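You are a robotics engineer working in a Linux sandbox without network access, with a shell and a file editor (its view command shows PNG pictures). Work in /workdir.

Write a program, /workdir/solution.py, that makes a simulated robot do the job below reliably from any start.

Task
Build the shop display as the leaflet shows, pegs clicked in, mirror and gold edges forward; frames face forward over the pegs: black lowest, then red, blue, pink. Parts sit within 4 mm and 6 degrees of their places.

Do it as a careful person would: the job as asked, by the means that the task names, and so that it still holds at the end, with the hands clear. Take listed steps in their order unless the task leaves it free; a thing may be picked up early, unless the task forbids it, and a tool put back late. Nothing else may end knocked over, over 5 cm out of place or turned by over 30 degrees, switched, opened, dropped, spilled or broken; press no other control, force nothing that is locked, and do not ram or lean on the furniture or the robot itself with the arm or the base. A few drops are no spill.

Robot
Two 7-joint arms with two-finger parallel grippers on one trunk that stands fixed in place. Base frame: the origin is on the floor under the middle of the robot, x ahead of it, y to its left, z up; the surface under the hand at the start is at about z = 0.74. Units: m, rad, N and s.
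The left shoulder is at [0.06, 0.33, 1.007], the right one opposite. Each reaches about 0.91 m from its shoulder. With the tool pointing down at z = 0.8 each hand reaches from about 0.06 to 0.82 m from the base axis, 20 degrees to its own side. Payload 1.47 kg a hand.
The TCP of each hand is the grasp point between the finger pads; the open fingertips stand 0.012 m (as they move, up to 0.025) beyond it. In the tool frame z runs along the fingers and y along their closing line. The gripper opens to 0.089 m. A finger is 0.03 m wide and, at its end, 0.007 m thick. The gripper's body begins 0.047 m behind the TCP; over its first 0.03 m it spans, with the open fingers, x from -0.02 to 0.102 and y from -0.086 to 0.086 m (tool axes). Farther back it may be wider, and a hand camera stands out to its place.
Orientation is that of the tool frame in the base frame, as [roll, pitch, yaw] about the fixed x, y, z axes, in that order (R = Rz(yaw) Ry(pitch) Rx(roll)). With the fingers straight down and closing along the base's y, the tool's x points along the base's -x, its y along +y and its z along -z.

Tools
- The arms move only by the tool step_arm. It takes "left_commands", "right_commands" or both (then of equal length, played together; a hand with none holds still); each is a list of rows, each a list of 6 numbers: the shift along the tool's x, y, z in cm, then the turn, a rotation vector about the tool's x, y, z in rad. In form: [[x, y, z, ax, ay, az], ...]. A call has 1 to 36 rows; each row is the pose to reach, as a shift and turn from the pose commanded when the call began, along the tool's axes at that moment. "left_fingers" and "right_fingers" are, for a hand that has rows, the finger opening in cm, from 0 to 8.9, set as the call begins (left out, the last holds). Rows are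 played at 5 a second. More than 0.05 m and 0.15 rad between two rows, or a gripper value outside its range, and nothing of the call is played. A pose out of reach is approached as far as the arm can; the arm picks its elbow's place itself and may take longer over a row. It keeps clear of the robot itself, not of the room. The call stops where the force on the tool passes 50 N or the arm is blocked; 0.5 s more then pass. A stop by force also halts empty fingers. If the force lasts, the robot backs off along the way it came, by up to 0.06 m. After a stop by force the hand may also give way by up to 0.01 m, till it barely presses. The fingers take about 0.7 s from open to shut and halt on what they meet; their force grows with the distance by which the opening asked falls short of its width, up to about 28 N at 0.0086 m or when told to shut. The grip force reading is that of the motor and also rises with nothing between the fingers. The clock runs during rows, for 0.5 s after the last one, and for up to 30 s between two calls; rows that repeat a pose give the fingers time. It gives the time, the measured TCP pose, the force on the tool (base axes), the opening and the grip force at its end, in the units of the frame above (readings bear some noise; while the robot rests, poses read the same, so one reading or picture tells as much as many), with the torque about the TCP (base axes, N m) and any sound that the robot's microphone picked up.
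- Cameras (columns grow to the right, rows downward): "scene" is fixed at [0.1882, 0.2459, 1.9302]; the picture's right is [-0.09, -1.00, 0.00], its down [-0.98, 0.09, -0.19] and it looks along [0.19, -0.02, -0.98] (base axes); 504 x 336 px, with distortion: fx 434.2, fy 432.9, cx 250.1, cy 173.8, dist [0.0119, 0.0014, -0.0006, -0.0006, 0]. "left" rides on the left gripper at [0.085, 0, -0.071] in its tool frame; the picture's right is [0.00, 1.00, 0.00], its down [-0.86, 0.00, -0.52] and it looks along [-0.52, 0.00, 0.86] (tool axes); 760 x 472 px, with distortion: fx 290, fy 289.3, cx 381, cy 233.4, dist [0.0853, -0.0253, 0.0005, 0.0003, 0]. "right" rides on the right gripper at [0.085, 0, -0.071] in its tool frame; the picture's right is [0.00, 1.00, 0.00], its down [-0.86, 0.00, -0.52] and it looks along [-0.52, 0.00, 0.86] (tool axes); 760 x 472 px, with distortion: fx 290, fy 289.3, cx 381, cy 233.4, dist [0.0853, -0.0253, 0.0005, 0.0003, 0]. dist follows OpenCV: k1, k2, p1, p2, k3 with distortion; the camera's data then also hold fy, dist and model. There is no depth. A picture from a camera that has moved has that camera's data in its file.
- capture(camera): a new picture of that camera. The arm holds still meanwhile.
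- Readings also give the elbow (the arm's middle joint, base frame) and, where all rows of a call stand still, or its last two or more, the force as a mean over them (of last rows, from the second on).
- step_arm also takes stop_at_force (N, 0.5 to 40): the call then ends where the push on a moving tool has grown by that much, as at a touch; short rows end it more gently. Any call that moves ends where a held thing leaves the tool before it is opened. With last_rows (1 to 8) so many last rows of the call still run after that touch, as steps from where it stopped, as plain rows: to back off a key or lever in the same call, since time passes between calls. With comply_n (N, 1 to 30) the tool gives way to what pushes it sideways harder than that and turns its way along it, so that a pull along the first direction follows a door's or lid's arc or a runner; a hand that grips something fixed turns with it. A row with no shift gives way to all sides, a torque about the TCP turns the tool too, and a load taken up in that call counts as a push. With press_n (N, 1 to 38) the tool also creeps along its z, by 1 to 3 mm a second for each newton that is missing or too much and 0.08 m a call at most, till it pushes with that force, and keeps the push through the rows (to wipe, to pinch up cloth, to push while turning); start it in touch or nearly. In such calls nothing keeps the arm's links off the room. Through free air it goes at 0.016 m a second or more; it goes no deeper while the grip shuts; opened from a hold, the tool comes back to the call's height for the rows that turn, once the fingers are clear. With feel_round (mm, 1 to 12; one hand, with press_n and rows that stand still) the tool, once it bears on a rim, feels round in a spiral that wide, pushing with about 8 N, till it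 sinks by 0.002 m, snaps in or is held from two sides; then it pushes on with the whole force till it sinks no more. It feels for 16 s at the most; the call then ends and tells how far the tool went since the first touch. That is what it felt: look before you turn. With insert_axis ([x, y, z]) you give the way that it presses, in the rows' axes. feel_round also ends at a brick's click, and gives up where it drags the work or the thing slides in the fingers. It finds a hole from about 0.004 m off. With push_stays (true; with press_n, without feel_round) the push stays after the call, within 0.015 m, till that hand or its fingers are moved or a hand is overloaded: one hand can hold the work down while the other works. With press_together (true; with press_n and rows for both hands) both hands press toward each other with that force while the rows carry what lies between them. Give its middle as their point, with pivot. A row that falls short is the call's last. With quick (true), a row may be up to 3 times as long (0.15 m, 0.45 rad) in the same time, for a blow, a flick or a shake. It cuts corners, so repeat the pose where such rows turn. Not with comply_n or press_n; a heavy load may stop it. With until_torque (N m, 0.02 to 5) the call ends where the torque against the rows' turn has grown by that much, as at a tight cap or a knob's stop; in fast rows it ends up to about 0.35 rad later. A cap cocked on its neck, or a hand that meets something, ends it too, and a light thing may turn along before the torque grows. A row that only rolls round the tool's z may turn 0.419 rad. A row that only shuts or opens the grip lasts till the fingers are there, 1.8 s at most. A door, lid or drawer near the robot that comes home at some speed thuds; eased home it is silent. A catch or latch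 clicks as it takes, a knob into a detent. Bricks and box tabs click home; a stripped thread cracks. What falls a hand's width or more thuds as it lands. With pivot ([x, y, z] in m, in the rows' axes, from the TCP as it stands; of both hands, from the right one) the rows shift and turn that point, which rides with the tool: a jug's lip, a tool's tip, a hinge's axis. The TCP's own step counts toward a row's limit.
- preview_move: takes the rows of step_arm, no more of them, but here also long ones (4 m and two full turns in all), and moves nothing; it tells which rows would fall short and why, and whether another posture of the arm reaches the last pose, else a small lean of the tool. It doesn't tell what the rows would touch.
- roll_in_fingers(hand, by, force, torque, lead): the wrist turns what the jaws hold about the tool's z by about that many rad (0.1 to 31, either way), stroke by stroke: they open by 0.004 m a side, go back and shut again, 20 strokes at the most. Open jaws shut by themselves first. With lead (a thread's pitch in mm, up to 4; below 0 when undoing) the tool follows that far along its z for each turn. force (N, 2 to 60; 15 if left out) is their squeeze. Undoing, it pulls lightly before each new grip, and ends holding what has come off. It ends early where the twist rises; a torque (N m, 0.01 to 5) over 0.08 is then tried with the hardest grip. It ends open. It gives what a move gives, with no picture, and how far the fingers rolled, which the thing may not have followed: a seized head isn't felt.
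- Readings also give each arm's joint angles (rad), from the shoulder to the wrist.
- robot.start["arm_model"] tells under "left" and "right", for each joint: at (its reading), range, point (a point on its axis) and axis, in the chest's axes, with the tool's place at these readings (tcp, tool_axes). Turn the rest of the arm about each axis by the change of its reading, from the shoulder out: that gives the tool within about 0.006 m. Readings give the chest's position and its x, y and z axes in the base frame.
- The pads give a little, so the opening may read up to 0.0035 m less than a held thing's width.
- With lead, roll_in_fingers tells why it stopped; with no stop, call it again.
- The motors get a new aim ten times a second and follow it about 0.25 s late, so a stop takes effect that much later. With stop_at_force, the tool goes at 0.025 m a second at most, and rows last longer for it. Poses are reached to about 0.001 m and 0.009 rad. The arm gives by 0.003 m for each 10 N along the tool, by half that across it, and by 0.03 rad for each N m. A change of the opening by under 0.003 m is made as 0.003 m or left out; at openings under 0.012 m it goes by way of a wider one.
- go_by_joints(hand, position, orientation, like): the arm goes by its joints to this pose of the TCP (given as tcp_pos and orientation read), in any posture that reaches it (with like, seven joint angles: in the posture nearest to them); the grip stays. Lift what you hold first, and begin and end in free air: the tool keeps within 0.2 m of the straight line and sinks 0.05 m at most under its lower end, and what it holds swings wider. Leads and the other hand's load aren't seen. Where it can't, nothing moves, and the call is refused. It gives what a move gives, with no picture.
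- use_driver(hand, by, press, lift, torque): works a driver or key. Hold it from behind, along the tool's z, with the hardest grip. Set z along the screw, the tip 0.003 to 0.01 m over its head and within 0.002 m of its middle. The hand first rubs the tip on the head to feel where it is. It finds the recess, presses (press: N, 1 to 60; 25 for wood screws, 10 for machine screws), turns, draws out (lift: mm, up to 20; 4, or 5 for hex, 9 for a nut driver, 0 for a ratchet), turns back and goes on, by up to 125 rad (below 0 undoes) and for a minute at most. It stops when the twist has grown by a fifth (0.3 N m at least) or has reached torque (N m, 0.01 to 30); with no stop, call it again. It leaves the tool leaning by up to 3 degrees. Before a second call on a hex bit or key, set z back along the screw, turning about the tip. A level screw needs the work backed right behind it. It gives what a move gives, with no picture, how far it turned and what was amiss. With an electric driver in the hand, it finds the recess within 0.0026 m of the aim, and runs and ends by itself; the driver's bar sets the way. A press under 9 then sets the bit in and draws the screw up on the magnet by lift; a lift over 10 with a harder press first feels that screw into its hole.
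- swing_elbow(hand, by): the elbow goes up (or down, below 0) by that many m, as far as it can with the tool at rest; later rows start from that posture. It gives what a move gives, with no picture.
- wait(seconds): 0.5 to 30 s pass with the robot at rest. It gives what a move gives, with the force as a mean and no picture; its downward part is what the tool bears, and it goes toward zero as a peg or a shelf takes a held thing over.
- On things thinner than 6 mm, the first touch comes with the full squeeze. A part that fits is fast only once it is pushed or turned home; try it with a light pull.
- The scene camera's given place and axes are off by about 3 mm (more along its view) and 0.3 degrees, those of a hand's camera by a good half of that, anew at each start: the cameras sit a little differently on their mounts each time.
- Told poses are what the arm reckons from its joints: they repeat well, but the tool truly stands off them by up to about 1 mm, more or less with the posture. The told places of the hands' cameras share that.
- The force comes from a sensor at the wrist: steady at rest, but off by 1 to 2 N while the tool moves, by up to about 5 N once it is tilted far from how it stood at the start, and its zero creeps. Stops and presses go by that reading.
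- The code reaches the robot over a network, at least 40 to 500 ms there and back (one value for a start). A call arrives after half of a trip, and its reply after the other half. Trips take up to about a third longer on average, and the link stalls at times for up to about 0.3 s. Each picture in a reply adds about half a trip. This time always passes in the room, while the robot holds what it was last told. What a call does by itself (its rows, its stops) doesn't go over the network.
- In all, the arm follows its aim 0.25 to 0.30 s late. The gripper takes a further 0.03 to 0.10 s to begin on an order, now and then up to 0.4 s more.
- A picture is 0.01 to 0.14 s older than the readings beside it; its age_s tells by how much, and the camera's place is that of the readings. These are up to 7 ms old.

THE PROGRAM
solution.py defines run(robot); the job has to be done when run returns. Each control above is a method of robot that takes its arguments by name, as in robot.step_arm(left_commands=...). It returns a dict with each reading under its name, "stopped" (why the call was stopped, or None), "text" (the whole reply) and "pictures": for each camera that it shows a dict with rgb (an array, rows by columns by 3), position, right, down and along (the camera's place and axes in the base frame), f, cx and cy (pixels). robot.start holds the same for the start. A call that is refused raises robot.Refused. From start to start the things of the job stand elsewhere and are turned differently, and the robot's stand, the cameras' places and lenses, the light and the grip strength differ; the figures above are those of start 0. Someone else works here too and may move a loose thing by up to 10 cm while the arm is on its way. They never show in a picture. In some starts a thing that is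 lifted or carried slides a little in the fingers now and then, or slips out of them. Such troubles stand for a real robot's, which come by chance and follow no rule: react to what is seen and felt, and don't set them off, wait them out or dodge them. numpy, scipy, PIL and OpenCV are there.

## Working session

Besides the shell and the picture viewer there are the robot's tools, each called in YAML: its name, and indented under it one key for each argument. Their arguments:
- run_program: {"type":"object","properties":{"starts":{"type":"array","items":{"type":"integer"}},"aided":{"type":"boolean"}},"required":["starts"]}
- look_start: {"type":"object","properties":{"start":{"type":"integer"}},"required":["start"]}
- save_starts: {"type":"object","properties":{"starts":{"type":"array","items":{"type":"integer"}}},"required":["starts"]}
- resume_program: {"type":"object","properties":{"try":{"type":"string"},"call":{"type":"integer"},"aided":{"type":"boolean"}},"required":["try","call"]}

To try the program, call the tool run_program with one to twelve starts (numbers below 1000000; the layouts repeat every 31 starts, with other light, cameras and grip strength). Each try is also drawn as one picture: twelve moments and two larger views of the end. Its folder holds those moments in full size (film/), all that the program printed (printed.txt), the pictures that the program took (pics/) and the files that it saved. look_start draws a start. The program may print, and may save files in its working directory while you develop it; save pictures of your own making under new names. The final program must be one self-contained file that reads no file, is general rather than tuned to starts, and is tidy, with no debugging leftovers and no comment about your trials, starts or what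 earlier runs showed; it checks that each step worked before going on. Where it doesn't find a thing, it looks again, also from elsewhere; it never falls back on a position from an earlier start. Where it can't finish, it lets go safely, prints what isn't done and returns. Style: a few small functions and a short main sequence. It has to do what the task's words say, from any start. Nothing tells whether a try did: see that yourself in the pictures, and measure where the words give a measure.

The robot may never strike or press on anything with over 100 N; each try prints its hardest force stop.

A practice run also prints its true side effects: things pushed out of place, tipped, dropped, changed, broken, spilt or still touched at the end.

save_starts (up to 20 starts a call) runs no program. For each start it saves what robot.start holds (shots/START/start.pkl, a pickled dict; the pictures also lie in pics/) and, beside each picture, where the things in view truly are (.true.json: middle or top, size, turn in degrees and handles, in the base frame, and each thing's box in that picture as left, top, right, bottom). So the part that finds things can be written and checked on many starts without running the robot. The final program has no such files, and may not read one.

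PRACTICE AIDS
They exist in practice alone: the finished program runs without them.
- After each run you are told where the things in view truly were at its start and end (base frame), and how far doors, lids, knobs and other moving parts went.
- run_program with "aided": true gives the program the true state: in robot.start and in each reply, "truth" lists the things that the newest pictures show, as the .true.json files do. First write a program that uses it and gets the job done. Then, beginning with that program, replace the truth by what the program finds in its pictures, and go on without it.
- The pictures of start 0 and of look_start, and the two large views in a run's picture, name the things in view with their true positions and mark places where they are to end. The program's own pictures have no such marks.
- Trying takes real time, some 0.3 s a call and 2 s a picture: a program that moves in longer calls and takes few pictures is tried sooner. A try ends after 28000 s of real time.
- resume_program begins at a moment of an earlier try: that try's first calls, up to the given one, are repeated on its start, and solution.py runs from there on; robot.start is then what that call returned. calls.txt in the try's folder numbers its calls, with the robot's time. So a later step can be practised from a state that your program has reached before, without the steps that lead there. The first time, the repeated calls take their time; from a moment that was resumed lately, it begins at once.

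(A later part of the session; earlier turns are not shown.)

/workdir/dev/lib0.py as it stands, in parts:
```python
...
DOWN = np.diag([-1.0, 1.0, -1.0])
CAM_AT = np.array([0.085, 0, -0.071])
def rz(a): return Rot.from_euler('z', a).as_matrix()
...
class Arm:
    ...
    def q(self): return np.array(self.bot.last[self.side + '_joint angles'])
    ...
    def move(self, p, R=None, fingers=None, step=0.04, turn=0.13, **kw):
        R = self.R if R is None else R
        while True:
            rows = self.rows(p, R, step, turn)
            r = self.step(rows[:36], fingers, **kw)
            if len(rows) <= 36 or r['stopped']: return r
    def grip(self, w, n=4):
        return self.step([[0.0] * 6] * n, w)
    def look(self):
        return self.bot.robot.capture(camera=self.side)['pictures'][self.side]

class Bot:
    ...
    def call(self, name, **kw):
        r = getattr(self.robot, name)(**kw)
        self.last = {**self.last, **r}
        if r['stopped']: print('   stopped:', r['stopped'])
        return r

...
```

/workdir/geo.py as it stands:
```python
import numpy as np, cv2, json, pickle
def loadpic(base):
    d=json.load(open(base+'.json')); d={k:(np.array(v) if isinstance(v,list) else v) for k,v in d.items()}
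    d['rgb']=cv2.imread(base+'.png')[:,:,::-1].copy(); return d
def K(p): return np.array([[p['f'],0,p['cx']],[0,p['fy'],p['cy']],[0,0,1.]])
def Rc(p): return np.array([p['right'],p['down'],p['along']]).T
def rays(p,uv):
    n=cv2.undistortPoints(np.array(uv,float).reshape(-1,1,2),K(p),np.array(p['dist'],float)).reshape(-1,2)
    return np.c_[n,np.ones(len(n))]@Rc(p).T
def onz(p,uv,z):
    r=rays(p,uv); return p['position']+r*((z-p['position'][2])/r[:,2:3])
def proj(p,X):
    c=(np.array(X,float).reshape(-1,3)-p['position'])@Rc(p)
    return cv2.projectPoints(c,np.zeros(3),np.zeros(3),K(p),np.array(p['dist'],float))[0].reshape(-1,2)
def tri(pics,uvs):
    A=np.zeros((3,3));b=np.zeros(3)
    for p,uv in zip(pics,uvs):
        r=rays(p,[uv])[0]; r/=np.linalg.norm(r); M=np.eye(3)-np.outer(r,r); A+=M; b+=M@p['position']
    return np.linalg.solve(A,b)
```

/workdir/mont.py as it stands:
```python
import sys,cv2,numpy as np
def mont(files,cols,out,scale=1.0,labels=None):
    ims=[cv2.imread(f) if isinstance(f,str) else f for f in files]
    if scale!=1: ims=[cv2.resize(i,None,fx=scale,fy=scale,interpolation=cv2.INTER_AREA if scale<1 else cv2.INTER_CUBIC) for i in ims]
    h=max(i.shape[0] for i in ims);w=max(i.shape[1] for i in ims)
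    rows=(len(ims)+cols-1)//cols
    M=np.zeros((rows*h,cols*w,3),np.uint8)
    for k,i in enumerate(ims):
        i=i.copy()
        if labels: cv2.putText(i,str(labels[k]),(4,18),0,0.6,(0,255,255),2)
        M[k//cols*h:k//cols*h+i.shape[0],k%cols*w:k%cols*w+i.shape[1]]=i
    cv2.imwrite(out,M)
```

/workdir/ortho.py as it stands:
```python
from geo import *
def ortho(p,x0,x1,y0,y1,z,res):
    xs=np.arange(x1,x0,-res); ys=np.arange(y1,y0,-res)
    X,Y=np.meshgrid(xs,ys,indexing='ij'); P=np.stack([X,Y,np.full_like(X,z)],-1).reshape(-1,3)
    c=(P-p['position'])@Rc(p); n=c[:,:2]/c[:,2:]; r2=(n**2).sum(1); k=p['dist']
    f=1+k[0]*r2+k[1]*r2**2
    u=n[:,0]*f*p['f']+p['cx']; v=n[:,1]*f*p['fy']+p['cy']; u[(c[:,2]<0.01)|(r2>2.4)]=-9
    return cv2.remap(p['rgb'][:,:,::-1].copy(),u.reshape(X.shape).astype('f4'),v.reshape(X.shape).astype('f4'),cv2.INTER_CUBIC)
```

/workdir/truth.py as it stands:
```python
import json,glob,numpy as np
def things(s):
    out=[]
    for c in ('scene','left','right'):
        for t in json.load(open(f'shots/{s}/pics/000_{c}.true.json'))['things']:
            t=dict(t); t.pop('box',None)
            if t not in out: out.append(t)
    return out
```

View /workdir/view/m1.png

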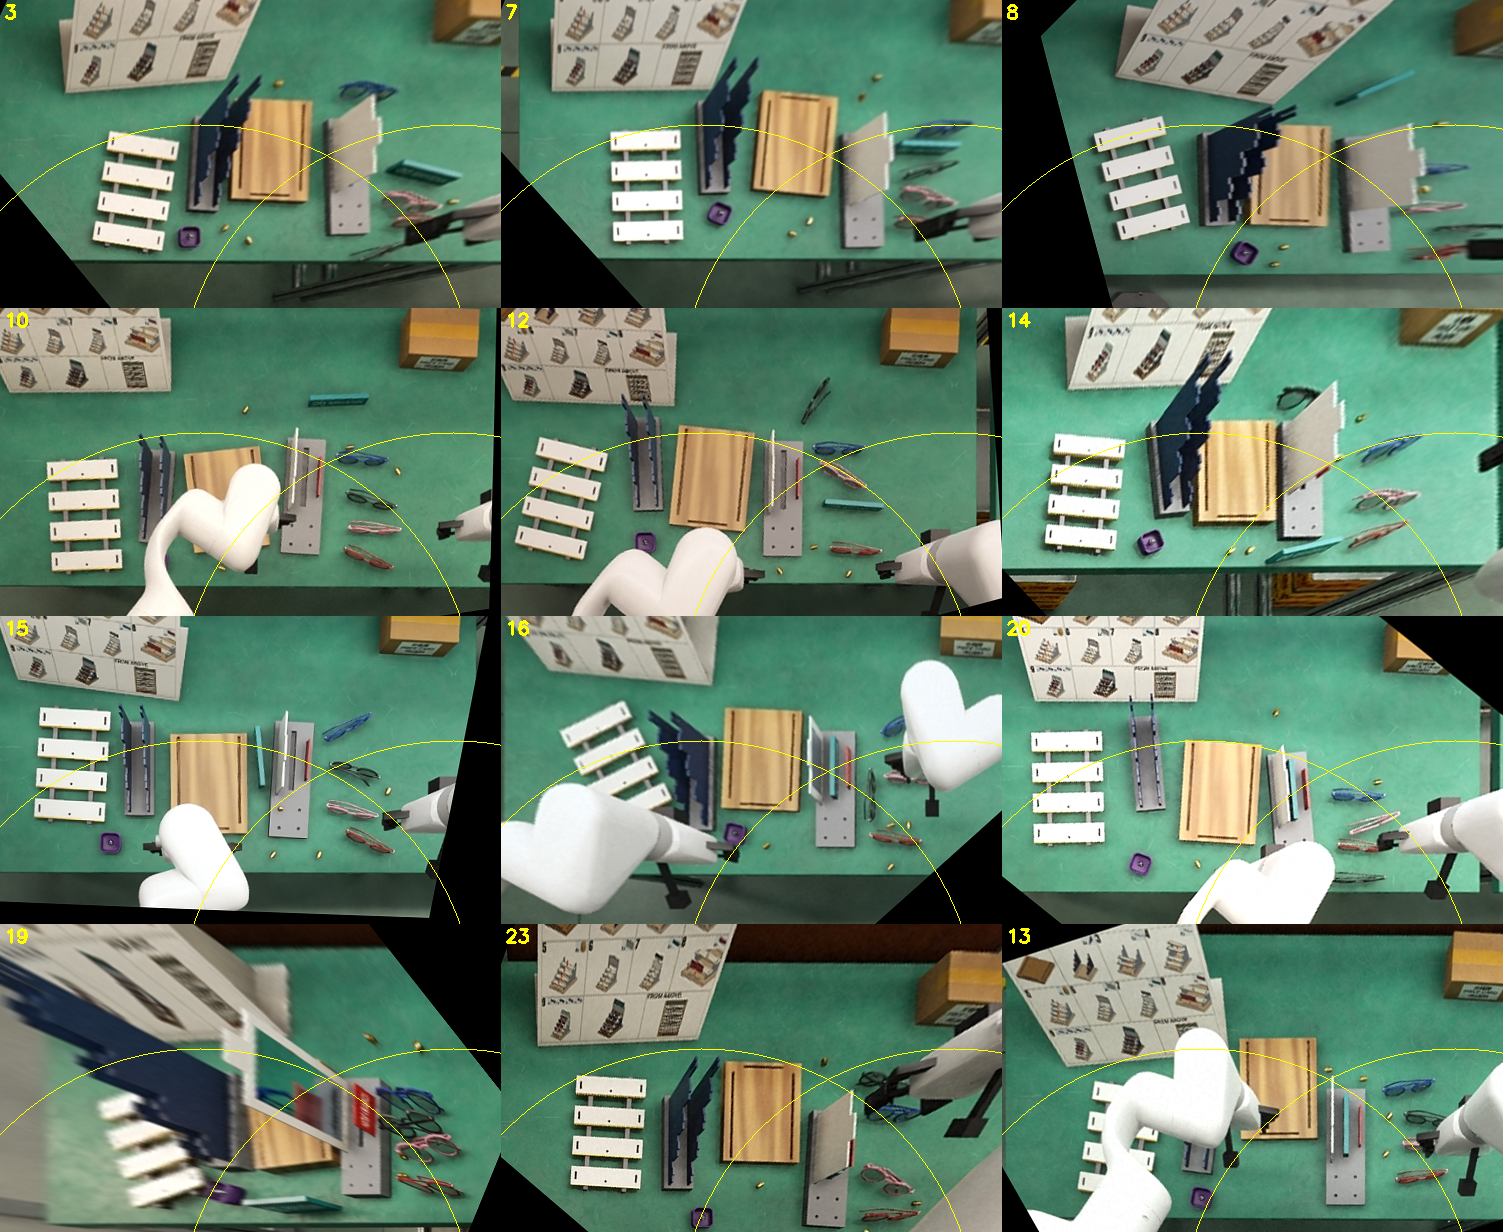

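```bash
cd /workdir; cat >> ortho.py <<'E'
def plane(p,o,ex,ey,u0,u1,v0,v1,res,grid=0.01):
    us=np.arange(u0,u1,res); vs=np.arange(v1,v0,-res)
    U,V=np.meshgrid(us,vs); P=(np.array(o)+U[...,None]*np.array(ex)+V[...,None]*np.array(ey)).reshape(-1,3)
    c=(P-p['position'])@Rc(p); n=c[:,:2]/c[:,2:]; r2=(n**2).sum(1); k=p['dist']
    f=1+k[0]*r2+k[1]*r2**2
    x,y=n.T
    u=(x*f+2*k[2]*x*y+k[3]*(r2+2*x*x))*p['f']+p['cx']; v=(y*f+k[2]*(r2+2*y*y)+2*k[3]*x*y)*p['fy']+p['cy']; u[(c[:,2]<0.01)|(r2>2.4)]=-9
    im=cv2.remap(p['rgb'][:,:,::-1].copy(),u.reshape(U.shape).astype('f4'),v.reshape(U.shape).astype('f4'),cv2.INTER_CUBIC)
    if grid:
        for a in np.arange(np.ceil(u0/grid),u1/grid):
            x=int(round((a*grid-u0)/res)); cv2.line(im,(x,0),(x,8),(0,255,255),1); cv2.putText(im,f'{a*grid*1000:.0f}',(x-10,20),0,0.35,(0,255,255),1)
            for b in np.arange(np.ceil(v0/grid),v1/grid):
                y=int(round((v1-b*grid)/res)); cv2.drawMarker(im,(x,y),(0,0,255),cv2.MARKER_CROSS,4,1)
        for b in np.arange(np.ceil(v0/grid),v1/grid):
            y=int(round((v1-b*grid)/res)); cv2.putText(im,f'{b*grid*1000:.0f}',(0,y+4),0,0.35,(0,255,255),1)
    return im
E
python3 -c "
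from ortho import *
from mont import *
a=np.radians(-9); ex=np.array([np.cos(a),np.sin(a),0]); n=np.array([-ex[1],ex[0],0])
o=np.array([0.433,0.346,0.744])-n*0.0025
ims=[]
for k in ('017','022'):
    p=loadpic(f'runs/005_start6/pics/{k}_left'); p['rgb']=(255*(p['rgb']/255.)**0.55).astype('u1')
    ims.append(plane(p,o,ex,[0,0,1],-0.125,0.125,0.0,0.16,0.0002))
ims[1]=ims[1][250:]
cv2.imwrite('view/m1.png',np.vstack(ims))
"
```

```text
(no output)
```

View /workdir/view/m1.png

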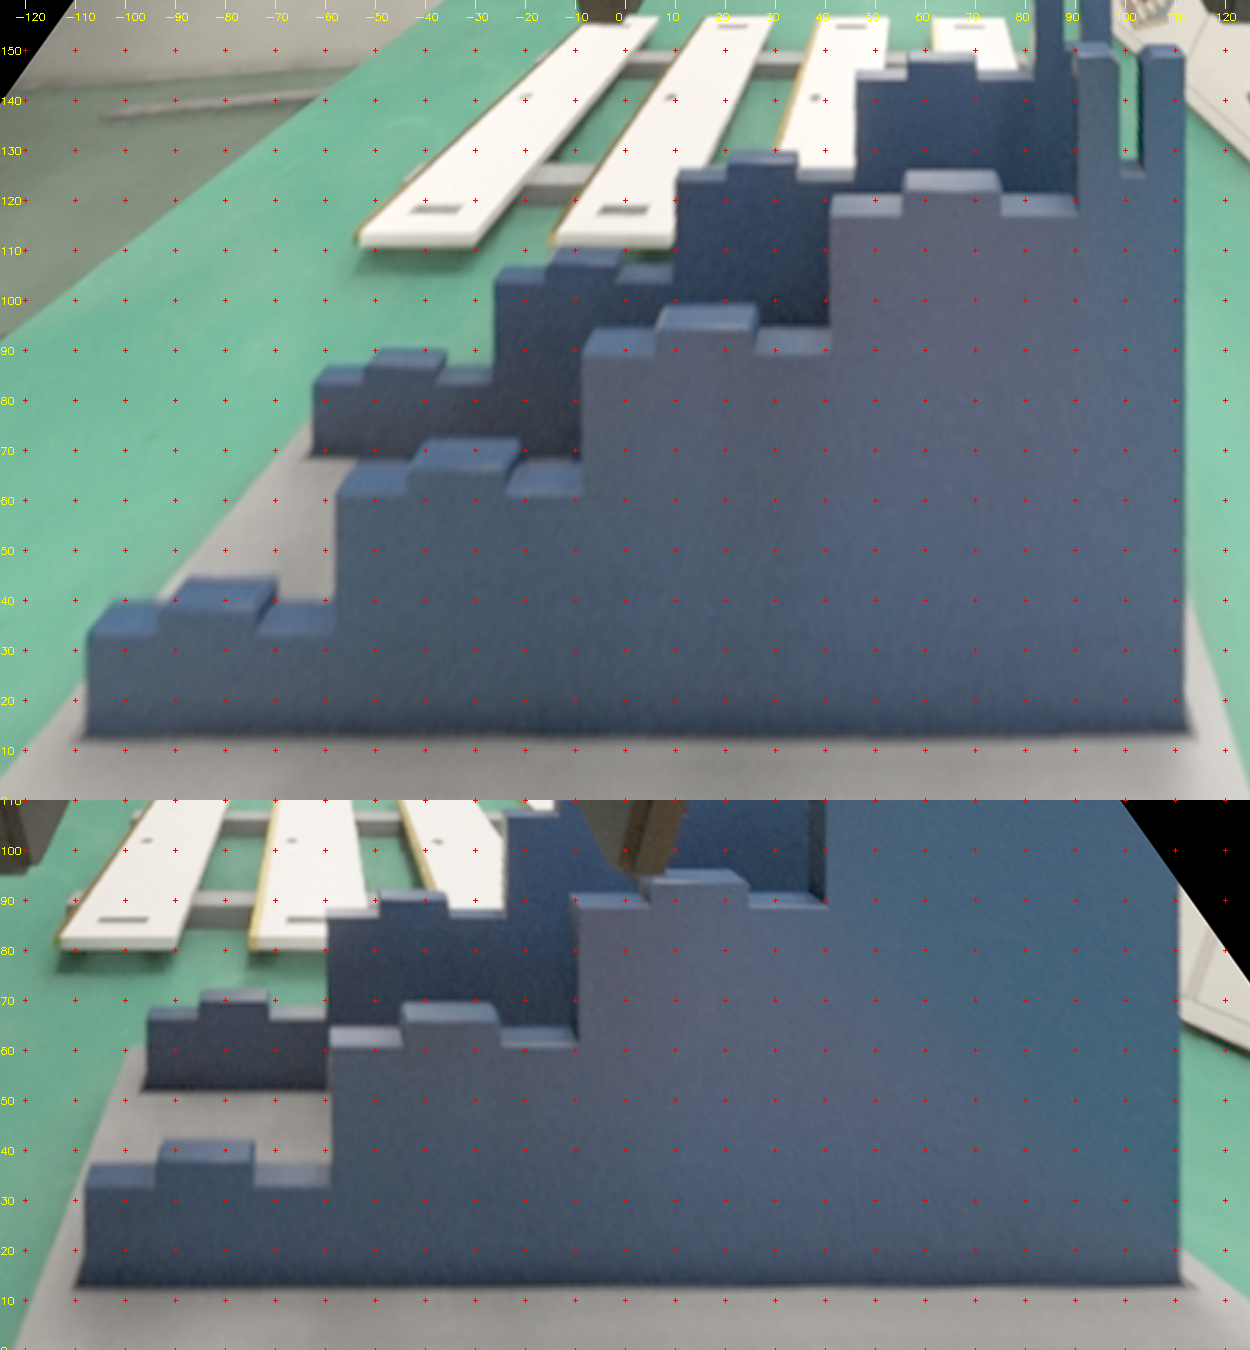

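```bash
cd /workdir; python3 -c "
from ortho import *
from mont import *
D='runs/005_start6/pics/'
p=loadpic(D+'008_left')
a=plane(p,[0.413,0.2,0.76],[1,0,0],[0,1,0],-0.14,0.14,-0.105,0.0,0.0002)
p=loadpic(D+'003_left')
b=plane(p,[0.413,0.2,0.76],[0,-1,0],[1,0,0],-0.14,0.14,-0.135,-0.09,0.0002)
p=loadpic(D+'032_left'); an=np.radians(-99); ex=np.array([np.cos(an),np.sin(an),0]); ey=np.array([-ex[1],ex[0],0])
c=plane(p,[0.402,0.565,0.757],ex,ey,-0.14,0.14,-0.035,0.035,0.0002)
w=min(i.shape[1] for i in (a,b,c))
cv2.imwrite('view/m1.png',np.vstack([i[:,:w] for i in (a,b,c)]))
p=loadpic(D+'052_right'); an=np.radians(-4); ex=np.array([np.cos(an),np.sin(an),0]); ey=np.array([-ex[1],ex[0],0])
a=plane(p,np.array([0.469,0.053,0.744])-0.002*ey,ex,[0,0,1],-0.12,0.12,0.0,0.125,0.0002)
p=loadpic(D+'060_right'); an=np.radians(-81); ex=np.array([np.cos(an),np.sin(an),0]); ey=np.array([-ex[1],ex[0],0])
b=plane(p,np.array([0.517,-0.16,0.74])-0.004*ey,ex,[0,0,1],-0.12,0.12,-0.005,0.06,0.0002)
p=loadpic(D+'070_right'); an=np.radians(81); ex=np.array([np.cos(an),np.sin(an),0]); ey=np.array([-ex[1],ex[0],0])
c=plane(p,np.array([0.427,-0.15,0.775]),ex,ey,-0.12,0.12,-0.02,0.035,0.0002)
cv2.imwrite('view/m2.png',np.vstack([a,b,c]))
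"
```

```text
(no output)
```

View /workdir/view/m1.png

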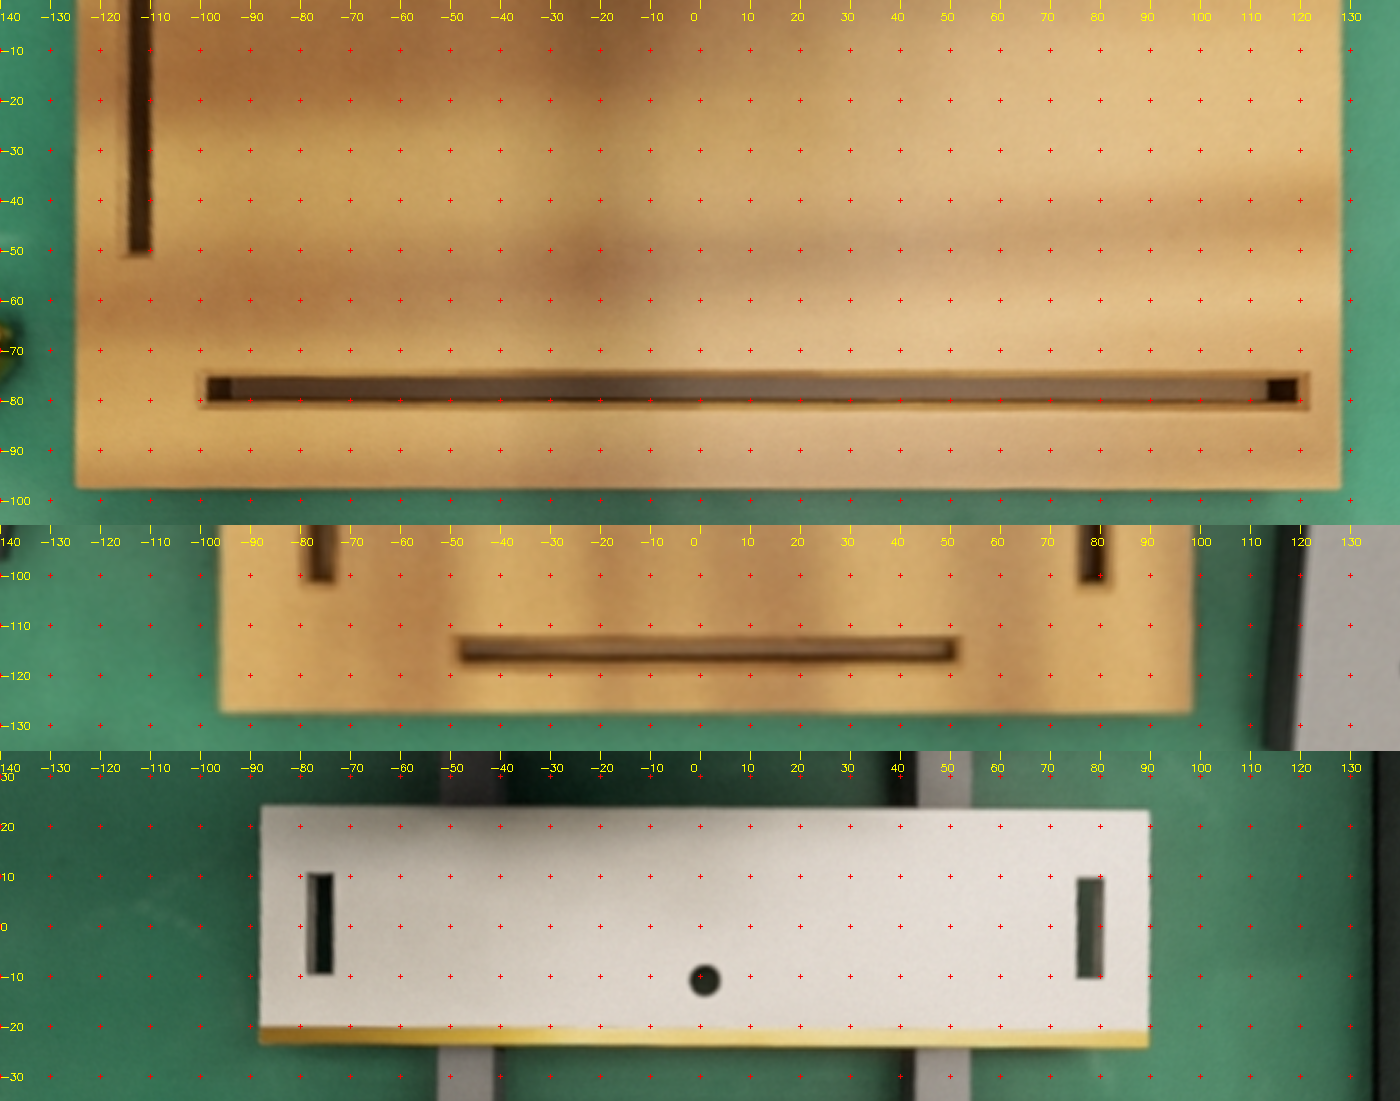

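View /workdir/view/m2.png

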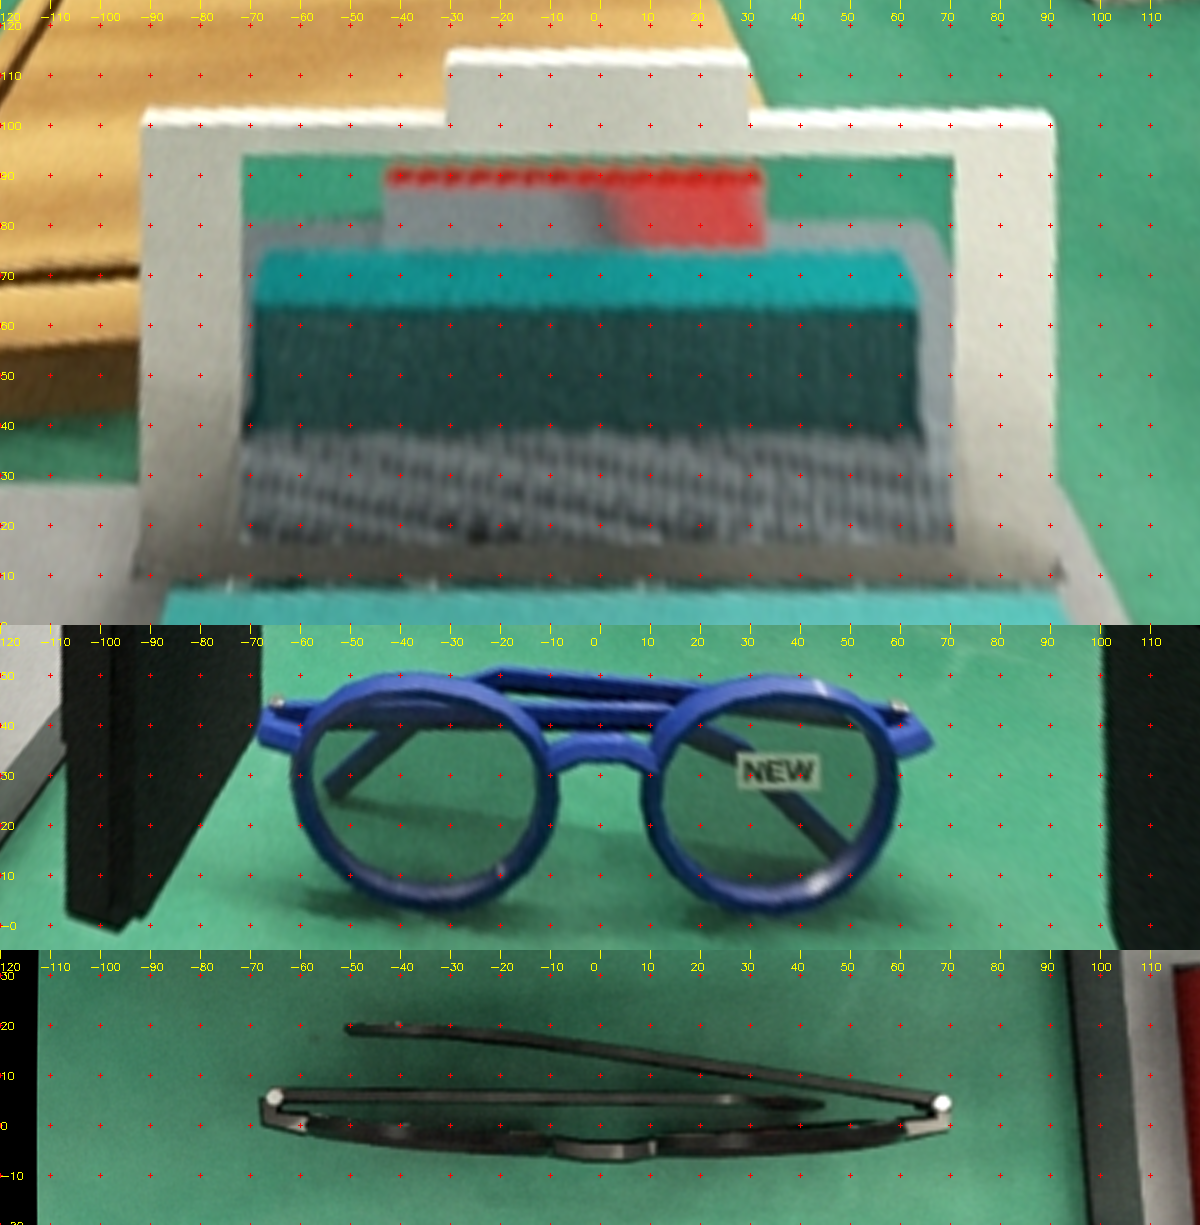

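```bash
cd /workdir
cat > dev/kin.py <<'E'
def skew(a):
    return np.array([[0, -a[2], a[1]], [a[2], 0, -a[0]], [-a[1], a[0], 0]])

class Chain:
    def __init__(self, start, side):
        m = start['arm_model'][side]
        chest = np.array(start['chest position'])
        self.at, self.axis = np.array(m['at']), np.array(m['axis'])
        self.axis /= np.linalg.norm(self.axis, axis=1)[:, None]
        self.point = np.array(m['point']) + chest
        self.tcp, self.tool = np.array(m['tcp']) + chest, Rot.from_matrix(np.array(m['tool_axes']).T).as_matrix()
        self.low, self.high = np.array(m['range']).T
    def forward(self, q):
        n = len(q)
        R, t = np.tile(np.eye(3), (n, 1, 1)), np.zeros((n, 3))
        points, axes = np.empty((n, 7, 3)), np.empty((n, 7, 3))
        for j in range(7):
            points[:, j], axes[:, j] = R @ self.point[j] + t, R @ self.axis[j]
            a, K = (q[:, j] - self.at[j])[:, None, None], skew(self.axis[j])
            R = R @ (np.eye(3) + np.sin(a) * K + (1 - np.cos(a)) * (K @ K))
            t = points[:, j] - R @ self.point[j]
        return R @ self.tcp + t, R @ self.tool, points, axes
E
python3 - <<'E'
exec(open('/workdir/dev/lib0.py').read()); exec(open('/workdir/dev/kin.py').read())
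np.set_printoptions(precision=4,suppress=True,linewidth=150)
for s in (6,3):
  st=pickle.load(open(f'/workdir/shots/{s}/start.pkl','rb'))
  for side in ('left','right'):
    c=Chain(st,side)
    p,R,pts,ax=c.forward(np.zeros((1,7))); print(side,p,R[0].ravel()); print(np.c_[pts[0],ax[0]])
c=Chain(st,'right'); print(c.forward(np.array([[2.55,-1.981,-0.899,2.159,-1.592,1.885,-3.058],[1.84,-1.67,-1.477,2.566,-1.47,1.784,-2.339]]))[0])
E
```

```text
left [[-0.041   0.3301  1.8893]] [-1.      0.0001 -0.     -0.0001 -1.      0.     -0.      0.      1.    ]
[[ 0.0599  0.33    1.007   0.      0.     -1.    ]
 [ 0.0599  0.33    1.007   0.      1.      0.    ]
 [ 0.0599  0.33    1.3    -0.     -0.     -1.    ]
 [ 0.1124  0.33    1.3    -0.      1.     -0.    ]
 [ 0.0349  0.33    1.6425  0.     -0.     -1.    ]
 [ 0.0349  0.33    1.6425 -0.      1.     -0.    ]
 [-0.041   0.33    1.7395  0.     -0.     -1.    ]]
right [[-0.0409 -0.33    1.8893]] [-1.      0.0001  0.0001 -0.0001 -1.      0.0001  0.0001  0.0001  1.    ]
[[ 0.0599 -0.33    1.007   0.      0.      1.    ]
 [ 0.0599 -0.33    1.007   0.      1.      0.    ]
 [ 0.0599 -0.33    1.3    -0.      0.      1.    ]
 [ 0.1125 -0.33    1.3    -0.      1.     -0.0001]
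 [ 0.035  -0.33    1.6425  0.      0.0001  1.    ]
 [ 0.035  -0.33    1.6425 -0.0001  1.     -0.0001]
 [-0.0409 -0.33    1.7395  0.0001  0.0001  1.    ]]
left [[-0.041   0.3299  1.8894]] [-1.     -0.0001  0.0001  0.0001 -1.      0.      0.0001  0.      1.    ]
[[ 0.06    0.33    1.0071  0.      0.     -1.    ]
 [ 0.06    0.33    1.0071 -0.0001  1.      0.    ]
 [ 0.06    0.33    1.3001  0.0001  0.     -1.    ]
 [ 0.1125  0.33    1.3001 -0.      1.     -0.    ]
 [ 0.035   0.33    1.6427  0.0001  0.     -1.    ]
 [ 0.035   0.33    1.6427  0.      1.      0.    ]
 [-0.041   0.33    1.7396 -0.0001 -0.     -1.    ]]
right [[-0.0412 -0.3299  1.8895]] [-1.      0.0002  0.     -0.0002 -1.      0.      0.      0.      1.    ]
[[ 0.06   -0.33    1.0071  0.      0.      1.    ]
 [ 0.06   -0.33    1.0071  0.0001  1.      0.    ]
 [ 0.06   -0.33    1.3001 -0.      0.      1.    ]
 [ 0.1124 -0.33    1.3001 -0.      1.     -0.0001]
 [ 0.0349 -0.33    1.6427 -0.      0.      1.    ]
 [ 0.0349 -0.33    1.6427 -0.0001  1.     -0.    ]
 [-0.0411 -0.33    1.7397  0.      0.      1.    ]]
[[ 0.4596 -0.0465  0.9693]
 [ 0.3635 -0.2387  0.7794]]
```

```bash
cd /workdir; cat >> dev/kin.py <<'E'
    def solve(self, p, R, q, rounds=40):
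        """Joint angles for each pose, from the guesses q; elbow kept up, joints kept off their ends."""
        q = np.array(q, float)
        rest = np.array([1.1, -0.3, -0.7, 2.0, 0, 1.3, 0]); pull = np.array([0, 1, 0.5, 0, 0.3, 0, 0])
        for k in range(rounds):
            t, M, points, axes = self.forward(q)
            e = np.c_[p - t, 0.3 * Rot.from_matrix(R @ M.transpose(0, 2, 1)).as_rotvec()]
            J = np.concatenate([np.cross(axes, t[:, None] - points), 0.3 * axes], 2).transpose(0, 2, 1)
            inv = J.transpose(0, 2, 1) @ np.linalg.inv(J @ J.transpose(0, 2, 1) + 2e-4 * np.eye(6))
            drift = 0.15 * pull * (rest - q) * (k < rounds - 10)
            dq = (inv @ (e - (J @ drift[..., None])[..., 0])[..., None])[..., 0] + drift
            q += dq / np.maximum(1, np.abs(dq).max(1, keepdims=True) / 0.4)
            q[:, :6] = np.clip(q[:, :6], self.low[:6] + 0.1, self.high[:6] - 0.1)
        q[:, 6] = (q[:, 6] + np.pi) % (2 * np.pi) - np.pi
        return q, np.linalg.norm(e, axis=1)

Q0 = np.array([1.1, -0.3, -0.7, 2.0, 0, 1.3, -2.5])
def frame(z, y):
    z = np.array(z, float); z /= np.linalg.norm(z); y = np.array(y, float); y -= z * (y @ z); y /= np.linalg.norm(y)
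    return np.array([np.cross(y, z), y, z]).T
def jump(A, p, R):
    c = Chain(A.bot.robot.start, A.side)
    q, e = c.solve(np.array([p], float), np.array([R]), [Q0])
    t0 = A.bot.last['clock']
    r = A.bot.call('go_by_joints', hand=A.side, position=list(map(float, p)), orientation=list(map(float, Rot.from_matrix(R).as_euler('xyz'))), like=list(map(float, q[0])))
    print('jump', A.side, np.round(q[0], 2), np.round(e, 4), '->', A.q, A.p, round(r['clock'] - t0, 1), notes(r))
    return r
def notes(r):
    return [l for l in r['text'].split('\n') if not l.startswith(('left_', 'right_', 'chest', 'clock', 'left joints', 'right joints'))]
E
cat > dev/t3.py <<'E'
import time
def run(robot):
    b = Bot(robot); L = b.left; R = b.right
    t0 = time.time()
    L.move([0.3, 0.3, 1.15]); R.move([0.3, -0.3, 1.15])
    # left tool down, closing along base x; right camera looks at it along +y
    jump(L, [0.4, 0.12, 1.1], rz(math.pi / 2) @ DOWN)
    Rr = frame([0, math.cos(0.5455), math.sin(0.5455)], [-1, 0, 0])
    if (Rr @ np.array([-0.519, 0, 0.855]))[2] > 0.1: Rr = frame([0, math.cos(0.5455), math.sin(0.5455)], [1, 0, 0])
    jump(R, np.array([0.4, -0.13, 1.19]) - Rr @ CAM_AT, Rr)
    R.look(); L.grip(0.013, 5); R.look()
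    L.move([0.4, 0.12, 1.1], rz(math.pi) @ DOWN); R.look()
    print(time.time() - t0)
    R.move(R.p + [0, -0.1, 0])
    L.grip(0.03); R.grip(0.013)
    c = np.array([0.4, 0.0, 1.1])
    RL = frame([0, -1, -1], [1, 0, 0]); RR = frame([0, 1, -1], [1, 0, 0])
    if RL[2, 0] < 0: RL = RL @ rz(math.pi)
    if RR[2, 0] < 0: RR = RR @ rz(math.pi)
    jump(L, c - 0.12 * RL[:, 2], RL); jump(R, c - 0.025 * RR[:, 2] - 0.0 * RR[:, 0], RR)
    for d in (0.08, 0.06, 0.05, 0.045, 0.042):
        r = L.move(c - d * RL[:, 2], RL, step=0.01)
        print(d, (c - L.p) @ RL[:, 2], L.force, notes(r))
    L.look(); R.look()
    print(robot.preview_move(left_commands=[[0, 0, k * 0.2, 0, 0, 0] for k in range(1, 15)]))
    print(time.time() - t0)
E
cat dev/lib0.py dev/kin.py dev/t3.py > solution.py
```

```text
(no output)
```

run_program:
  starts: [6]
  aided: true

```text
start 6: the program crashed; ended at 7 s after 4 calls; force stops 0; side effects: none; picture: runs/006_start6/film.png
truly, at the start (base frame, m): display plinth middle [0.413, 0.2, 0.75], turned -90.0 degrees; stepped side panel middle [0.441, 0.393, 0.819], turned -9.0 degrees; stepped side panel middle [0.433, 0.346, 0.819], turned -9.0 degrees; display shelf middle [0.325, 0.578, 0.754], turned -99.0 degrees; display frame middle [0.427, -0.15, 0.763], turned 81.0 degrees; display shelf middle [0.402, 0.565, 0.754], turned -99.0 degrees; display frame middle [0.215, -0.109, 0.763], turned -96.0 degrees; display shelf middle [0.479, 0.553, 0.754], turned -99.0 degrees; display frame middle [0.517, -0.16, 0.763], turned -81.0 degrees; display shelf middle [0.556, 0.54, 0.754], turned -99.0 degrees; display frame middle [0.278, -0.149, 0.763], turned -109.0 degrees; mirror panel middle [0.469, 0.053, 0.8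], turned -4.0 degrees; header sign middle [0.466, 0.017, 0.766], turned -4.0 degrees; name plate middle [0.464, -0.019, 0.763], turned -4.0 degrees; nose peg middle [0.342, -0.249, 0.746], turned 117.0 degrees; nose peg middle [0.24, 0.274, 0.746], turned 63.0 degrees
truly, at the end (base frame, m): display plinth middle [0.413, 0.2, 0.75], turned -90.0 degrees; stepped side panel middle [0.441, 0.393, 0.819], turned -9.0 degrees; stepped side panel middle [0.433, 0.346, 0.819], turned -9.0 degrees; display shelf middle [0.325, 0.578, 0.754], turned -99.0 degrees; display frame middle [0.427, -0.15, 0.763], turned 81.0 degrees; display shelf middle [0.402, 0.565, 0.754], turned -99.0 degrees; display frame middle [0.215, -0.109, 0.763], turned -96.0 degrees; display shelf middle [0.479, 0.553, 0.754], turned -99.0 degrees; display frame middle [0.517, -0.16, 0.763], turned -81.0 degrees; display shelf middle [0.556, 0.54, 0.754], turned -99.0 degrees; display frame middle [0.278, -0.149, 0.763], turned -109.0 degrees; mirror panel middle [0.469, 0.053, 0.8], turned -4.0 degrees; header sign middle [0.466, 0.017, 0.766], turned -4.0 degrees; name plate middle [0.464, -0.019, 0.763], turned -4.0 degrees; nose peg middle [0.342, -0.249, 0.746], turned 117.0 degrees; nose peg middle [0.24, 0.274, 0.746], turned 63.0 degrees
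jump left [ 1.16 -0.3  -0.5   1.93 -0.14  1.48 -0.88] [0.] -> [ 1.096 -0.297 -0.454  1.929 -0.126  1.482 -0.899] [0.3997 0.1202 1.1002] 2.7 []
Traceback (most recent call last):
  File "solution.py", line 117, in run
    jump(R, np.array([0.4, -0.13, 1.19]) - Rr @ CAM_AT, Rr)
    ~~~~^^^^^^^^^^^^^^^^^^^^^^^^^^^^^^^^^^^^^^^^^^^^^^^^^^^
  File "solution.py", line 103, in jump
    r = A.bot.call('go_by_joints', hand=A.side, position=list(map(float, p)), orientation=list(map(float, Rot.from_matrix(R).as_euler('xyz'))), like=list(map(float, q[0])))
  File "solution.py", line 47, in call
    r = getattr(self.robot, name)(**kw)
Refused: it found no way there; nothing moved
```

```bash
cd /workdir; sed -i 's/math.cos(0.5455), math.sin(0.5455)/math.cos(0.5455), -math.sin(0.5455)/g; s/if (Rr @ np.array(\[-0.519, 0, 0.855\]))\[2\] > 0.1/if abs((Rr @ np.array([-0.519, 0, 0.855]))[2]) > 0.1/' dev/t3.py; cat dev/lib0.py dev/kin.py dev/t3.py > solution.py
```

```text
(no output)
```

run_program:
  starts: [6]

```text
start 6: the program ran to its end; ended at 37 s after 22 calls; force stops 0; side effects: none; picture: runs/007_start6/film.png
truly, at the start (base frame, m): display plinth middle [0.413, 0.2, 0.75], turned -90.0 degrees; stepped side panel middle [0.441, 0.393, 0.819], turned -9.0 degrees; stepped side panel middle [0.433, 0.346, 0.819], turned -9.0 degrees; display shelf middle [0.325, 0.578, 0.754], turned -99.0 degrees; display frame middle [0.427, -0.15, 0.763], turned 81.0 degrees; display shelf middle [0.402, 0.565, 0.754], turned -99.0 degrees; display frame middle [0.215, -0.109, 0.763], turned -96.0 degrees; display shelf middle [0.479, 0.553, 0.754], turned -99.0 degrees; display frame middle [0.517, -0.16, 0.763], turned -81.0 degrees; display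 shelf middle [0.556, 0.54, 0.754], turned -99.0 degrees; display frame middle [0.278, -0.149, 0.763], turned -109.0 degrees; mirror panel middle [0.469, 0.053, 0.8], turned -4.0 degrees; header sign middle [0.466, 0.017, 0.766], turned -4.0 degrees; name plate middle [0.464, -0.019, 0.763], turned -4.0 degrees; nose peg middle [0.342, -0.249, 0.746], turned 117.0 degrees; nose peg middle [0.24, 0.274, 0.746], turned 63.0 degrees
truly, at the end (base frame, m): display plinth middle [0.413, 0.2, 0.75], turned -90.0 degrees; stepped side panel middle [0.441, 0.393, 0.819], turned -9.0 degrees; stepped side panel middle [0.433, 0.346, 0.819], turned -9.0 degrees; display shelf middle [0.325, 0.578, 0.754], turned -99.0 degrees; display frame middle [0.427, -0.15, 0.763], turned 81.0 degrees; display shelf middle [0.402, 0.565, 0.754], turned -99.0 degrees; display frame middle [0.215, -0.109, 0.763], turned -96.0 degrees; display shelf middle [0.479, 0.553, 0.754], turned -99.0 degrees; display frame middle [0.517, -0.16, 0.763], turned -81.0 degrees; display shelf middle [0.556, 0.54, 0.754], turned -99.0 degrees; display frame middle [0.278, -0.149, 0.763], turned -109.0 degrees; mirror panel middle [0.469, 0.053, 0.8], turned -4.0 degrees; header sign middle [0.466, 0.017, 0.766], turned -4.0 degrees; name plate middle [0.464, -0.019, 0.763], turned -4.0 degrees; nose peg middle [0.342, -0.249, 0.746], turned 117.0 degrees; nose peg middle [0.24, 0.274, 0.746], turned 63.0 degrees
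jump left [ 1.16 -0.3  -0.5   1.93 -0.14  1.48 -0.88] [0.] -> [ 1.098 -0.293 -0.452  1.927 -0.131  1.48  -0.897] [0.4004 0.1194 1.1001] 2.5 []
jump right [ 1.51 -0.72 -0.78  2.13  0.34  0.86  2.12] [0.] -> [ 1.487 -0.702 -0.768  2.128  0.365  0.862  2.094] [ 0.3997 -0.0256  1.2258] 5.9 []
79.18631839752197
jump left [ 1.04 -0.55 -0.57  2.1   0.43  1.15 -1.18] [0.] -> [ 1.026 -0.548 -0.557  2.096  0.442  1.157 -1.196] [0.4002 0.0846 1.1847] 2.9 []
jump right [ 1.23 -0.48 -0.62  2.24  0.47  0.88 -1.19] [0.] -> [ 1.21  -0.473 -0.6    2.236  0.478  0.88  -1.203] [ 0.4    -0.0174  1.1181] 4.5 []
0.08 0.08011519830843583 [ 0.2 -0.7 -1.1] []
0.06 0.05996265504461921 [ 0.2 -0.9 -1. ] []
0.05 0.04985102807365152 [-0.1 -1.  -0.7] []
0.045 0.044901280605345664 [-0.1 -0.7 -0.6] []
0.042 0.04242640687119285 [ 0.1 -0.9 -0.9] []
{'stopped': None, 'text': 'every row is in reach', 'every row is in reach': '', 'pictures': {}}
147.62618136405945
```

```bash
cd /workdir; ls -l --time-style=full-iso runs/007_start6 runs/007_start6/pics/*.png | cut -c35-; ls -l --time-style=full-iso runs/005_start6 runs/005_start6/pics/*.png | cut -c35-; cat runs/007_start6/calls.txt | tr '\n' ';'; python3 -c "
from ortho import *
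from mont import *
import glob
fs=sorted(glob.glob('runs/007_start6/pics/*_right.png'))[1:]; print(fs)
ims=[plane(loadpic(f[:-4]),[0.4,0.12,1.1],[1,0,0],[0,0,1],-0.12,0.12,-0.04,0.3,0.0005) for f in fs[:3]]
mont(ims,3,'view/m1.png')
a=cv2.imread('view/m1.png')
b=np.hstack([cv2.imread(fs[3]),cv2.imread(sorted(glob.glob('runs/007_start6/pics/*_left.png'))[-1])]); b=cv2.resize(b,(a.shape[1],int(b.shape[0]*a.shape[1]/b.shape[1])))
cv2.imwrite('view/m1.png',np.vstack([a,b]))
"
```

```text
70-01-01 00:00:00.000000000 +0000 runs/007_start6/pics/000_left.png
70-01-01 00:00:00.000000000 +0000 runs/007_start6/pics/000_right.png
70-01-01 00:00:00.000000000 +0000 runs/007_start6/pics/000_scene.png
70-01-01 00:00:00.000000000 +0000 runs/007_start6/pics/007_right.png
70-01-01 00:00:00.000000000 +0000 runs/007_start6/pics/009_right.png
70-01-01 00:00:00.000000000 +0000 runs/007_start6/pics/012_right.png
70-01-01 00:00:00.000000000 +0000 runs/007_start6/pics/026_left.png
70-01-01 00:00:00.000000000 +0000 runs/007_start6/pics/027_right.png



970-01-01 00:00:00.000000000 +0000 calls.txt
026-12-28 06:52:15.161768221 +0000 film
970-01-01 00:00:00.000000000 +0000 film.png
026-12-28 06:51:57.512069504 +0000 pics
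026-12-28 06:51:58.338066770 +0000 printed.txt
026-12-28 06:49:29.668986054 +0000 solution.py
70-01-01 00:00:00.000000000 +0000 runs/005_start6/pics/000_left.png
70-01-01 00:00:00.000000000 +0000 runs/005_start6/pics/000_right.png
70-01-01 00:00:00.000000000 +0000 runs/005_start6/pics/000_scene.png
70-01-01 00:00:00.000000000 +0000 runs/005_start6/pics/003_left.png
70-01-01 00:00:00.000000000 +0000 runs/005_start6/pics/008_left.png
70-01-01 00:00:00.000000000 +0000 runs/005_start6/pics/013_left.png
70-01-01 00:00:00.000000000 +0000 runs/005_start6/pics/017_left.png
70-01-01 00:00:00.000000000 +0000 runs/005_start6/pics/022_left.png
70-01-01 00:00:00.000000000 +0000 runs/005_start6/pics/027_left.png
70-01-01 00:00:00.000000000 +0000 runs/005_start6/pics/032_left.png
70-01-01 00:00:00.000000000 +0000 runs/005_start6/pics/036_left.png
70-01-01 00:00:00.000000000 +0000 runs/005_start6/pics/041_left.png
70-01-01 00:00:00.000000000 +0000 runs/005_start6/pics/046_left.png
70-01-01 00:00:00.000000000 +0000 runs/005_start6/pics/052_right.png
70-01-01 00:00:00.000000000 +0000 runs/005_start6/pics/055_right.png
70-01-01 00:00:00.000000000 +0000 runs/005_start6/pics/060_right.png
70-01-01 00:00:00.000000000 +0000 runs/005_start6/pics/065_right.png
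70-01-01 00:00:00.000000000 +0000 runs/005_start6/pics/070_right.png
70-01-01 00:00:00.000000000 +0000 runs/005_start6/pics/075_right.png
70-01-01 00:00:00.000000000 +0000 runs/005_start6/pics/080_right.png



970-01-01 00:00:00.000000000 +0000 calls.txt
026-12-28 06:39:28.225802663 +0000 film
970-01-01 00:00:00.000000000 +0000 film.png
026-12-28 06:39:01.112505010 +0000 pics
026-12-28 06:38:58.817803984 +0000 printed.txt
026-12-28 06:31:52.189108643 +0000 solution.py
1 1.8 s step_arm;2 4.1 s step_arm;3 6.6 s go_by_joints;4 12.5 s go_by_joints;5 12.7 s capture;6 15.1 s step_arm;7 15.2 s capture;8 18.6 s step_arm;9 18.8 s capture;10 20.1 s step_arm;11 21.8 s step_arm;12 23.9 s step_arm;13 26.8 s go_by_joints;14 31.3 s go_by_joints;15 32.8 s step_arm;16 34.1 s step_arm;17 35.0 s step_arm;18 35.8 s step_arm;19 36.7 s step_arm;20 36.9 s capture;21 37.1 s capture;22 37.4 s preview_move;['runs/007_start6/pics/007_right.png', 'runs/007_start6/pics/009_right.png', 'runs/007_start6/pics/012_right.png', 'runs/007_start6/pics/027_right.png']
```

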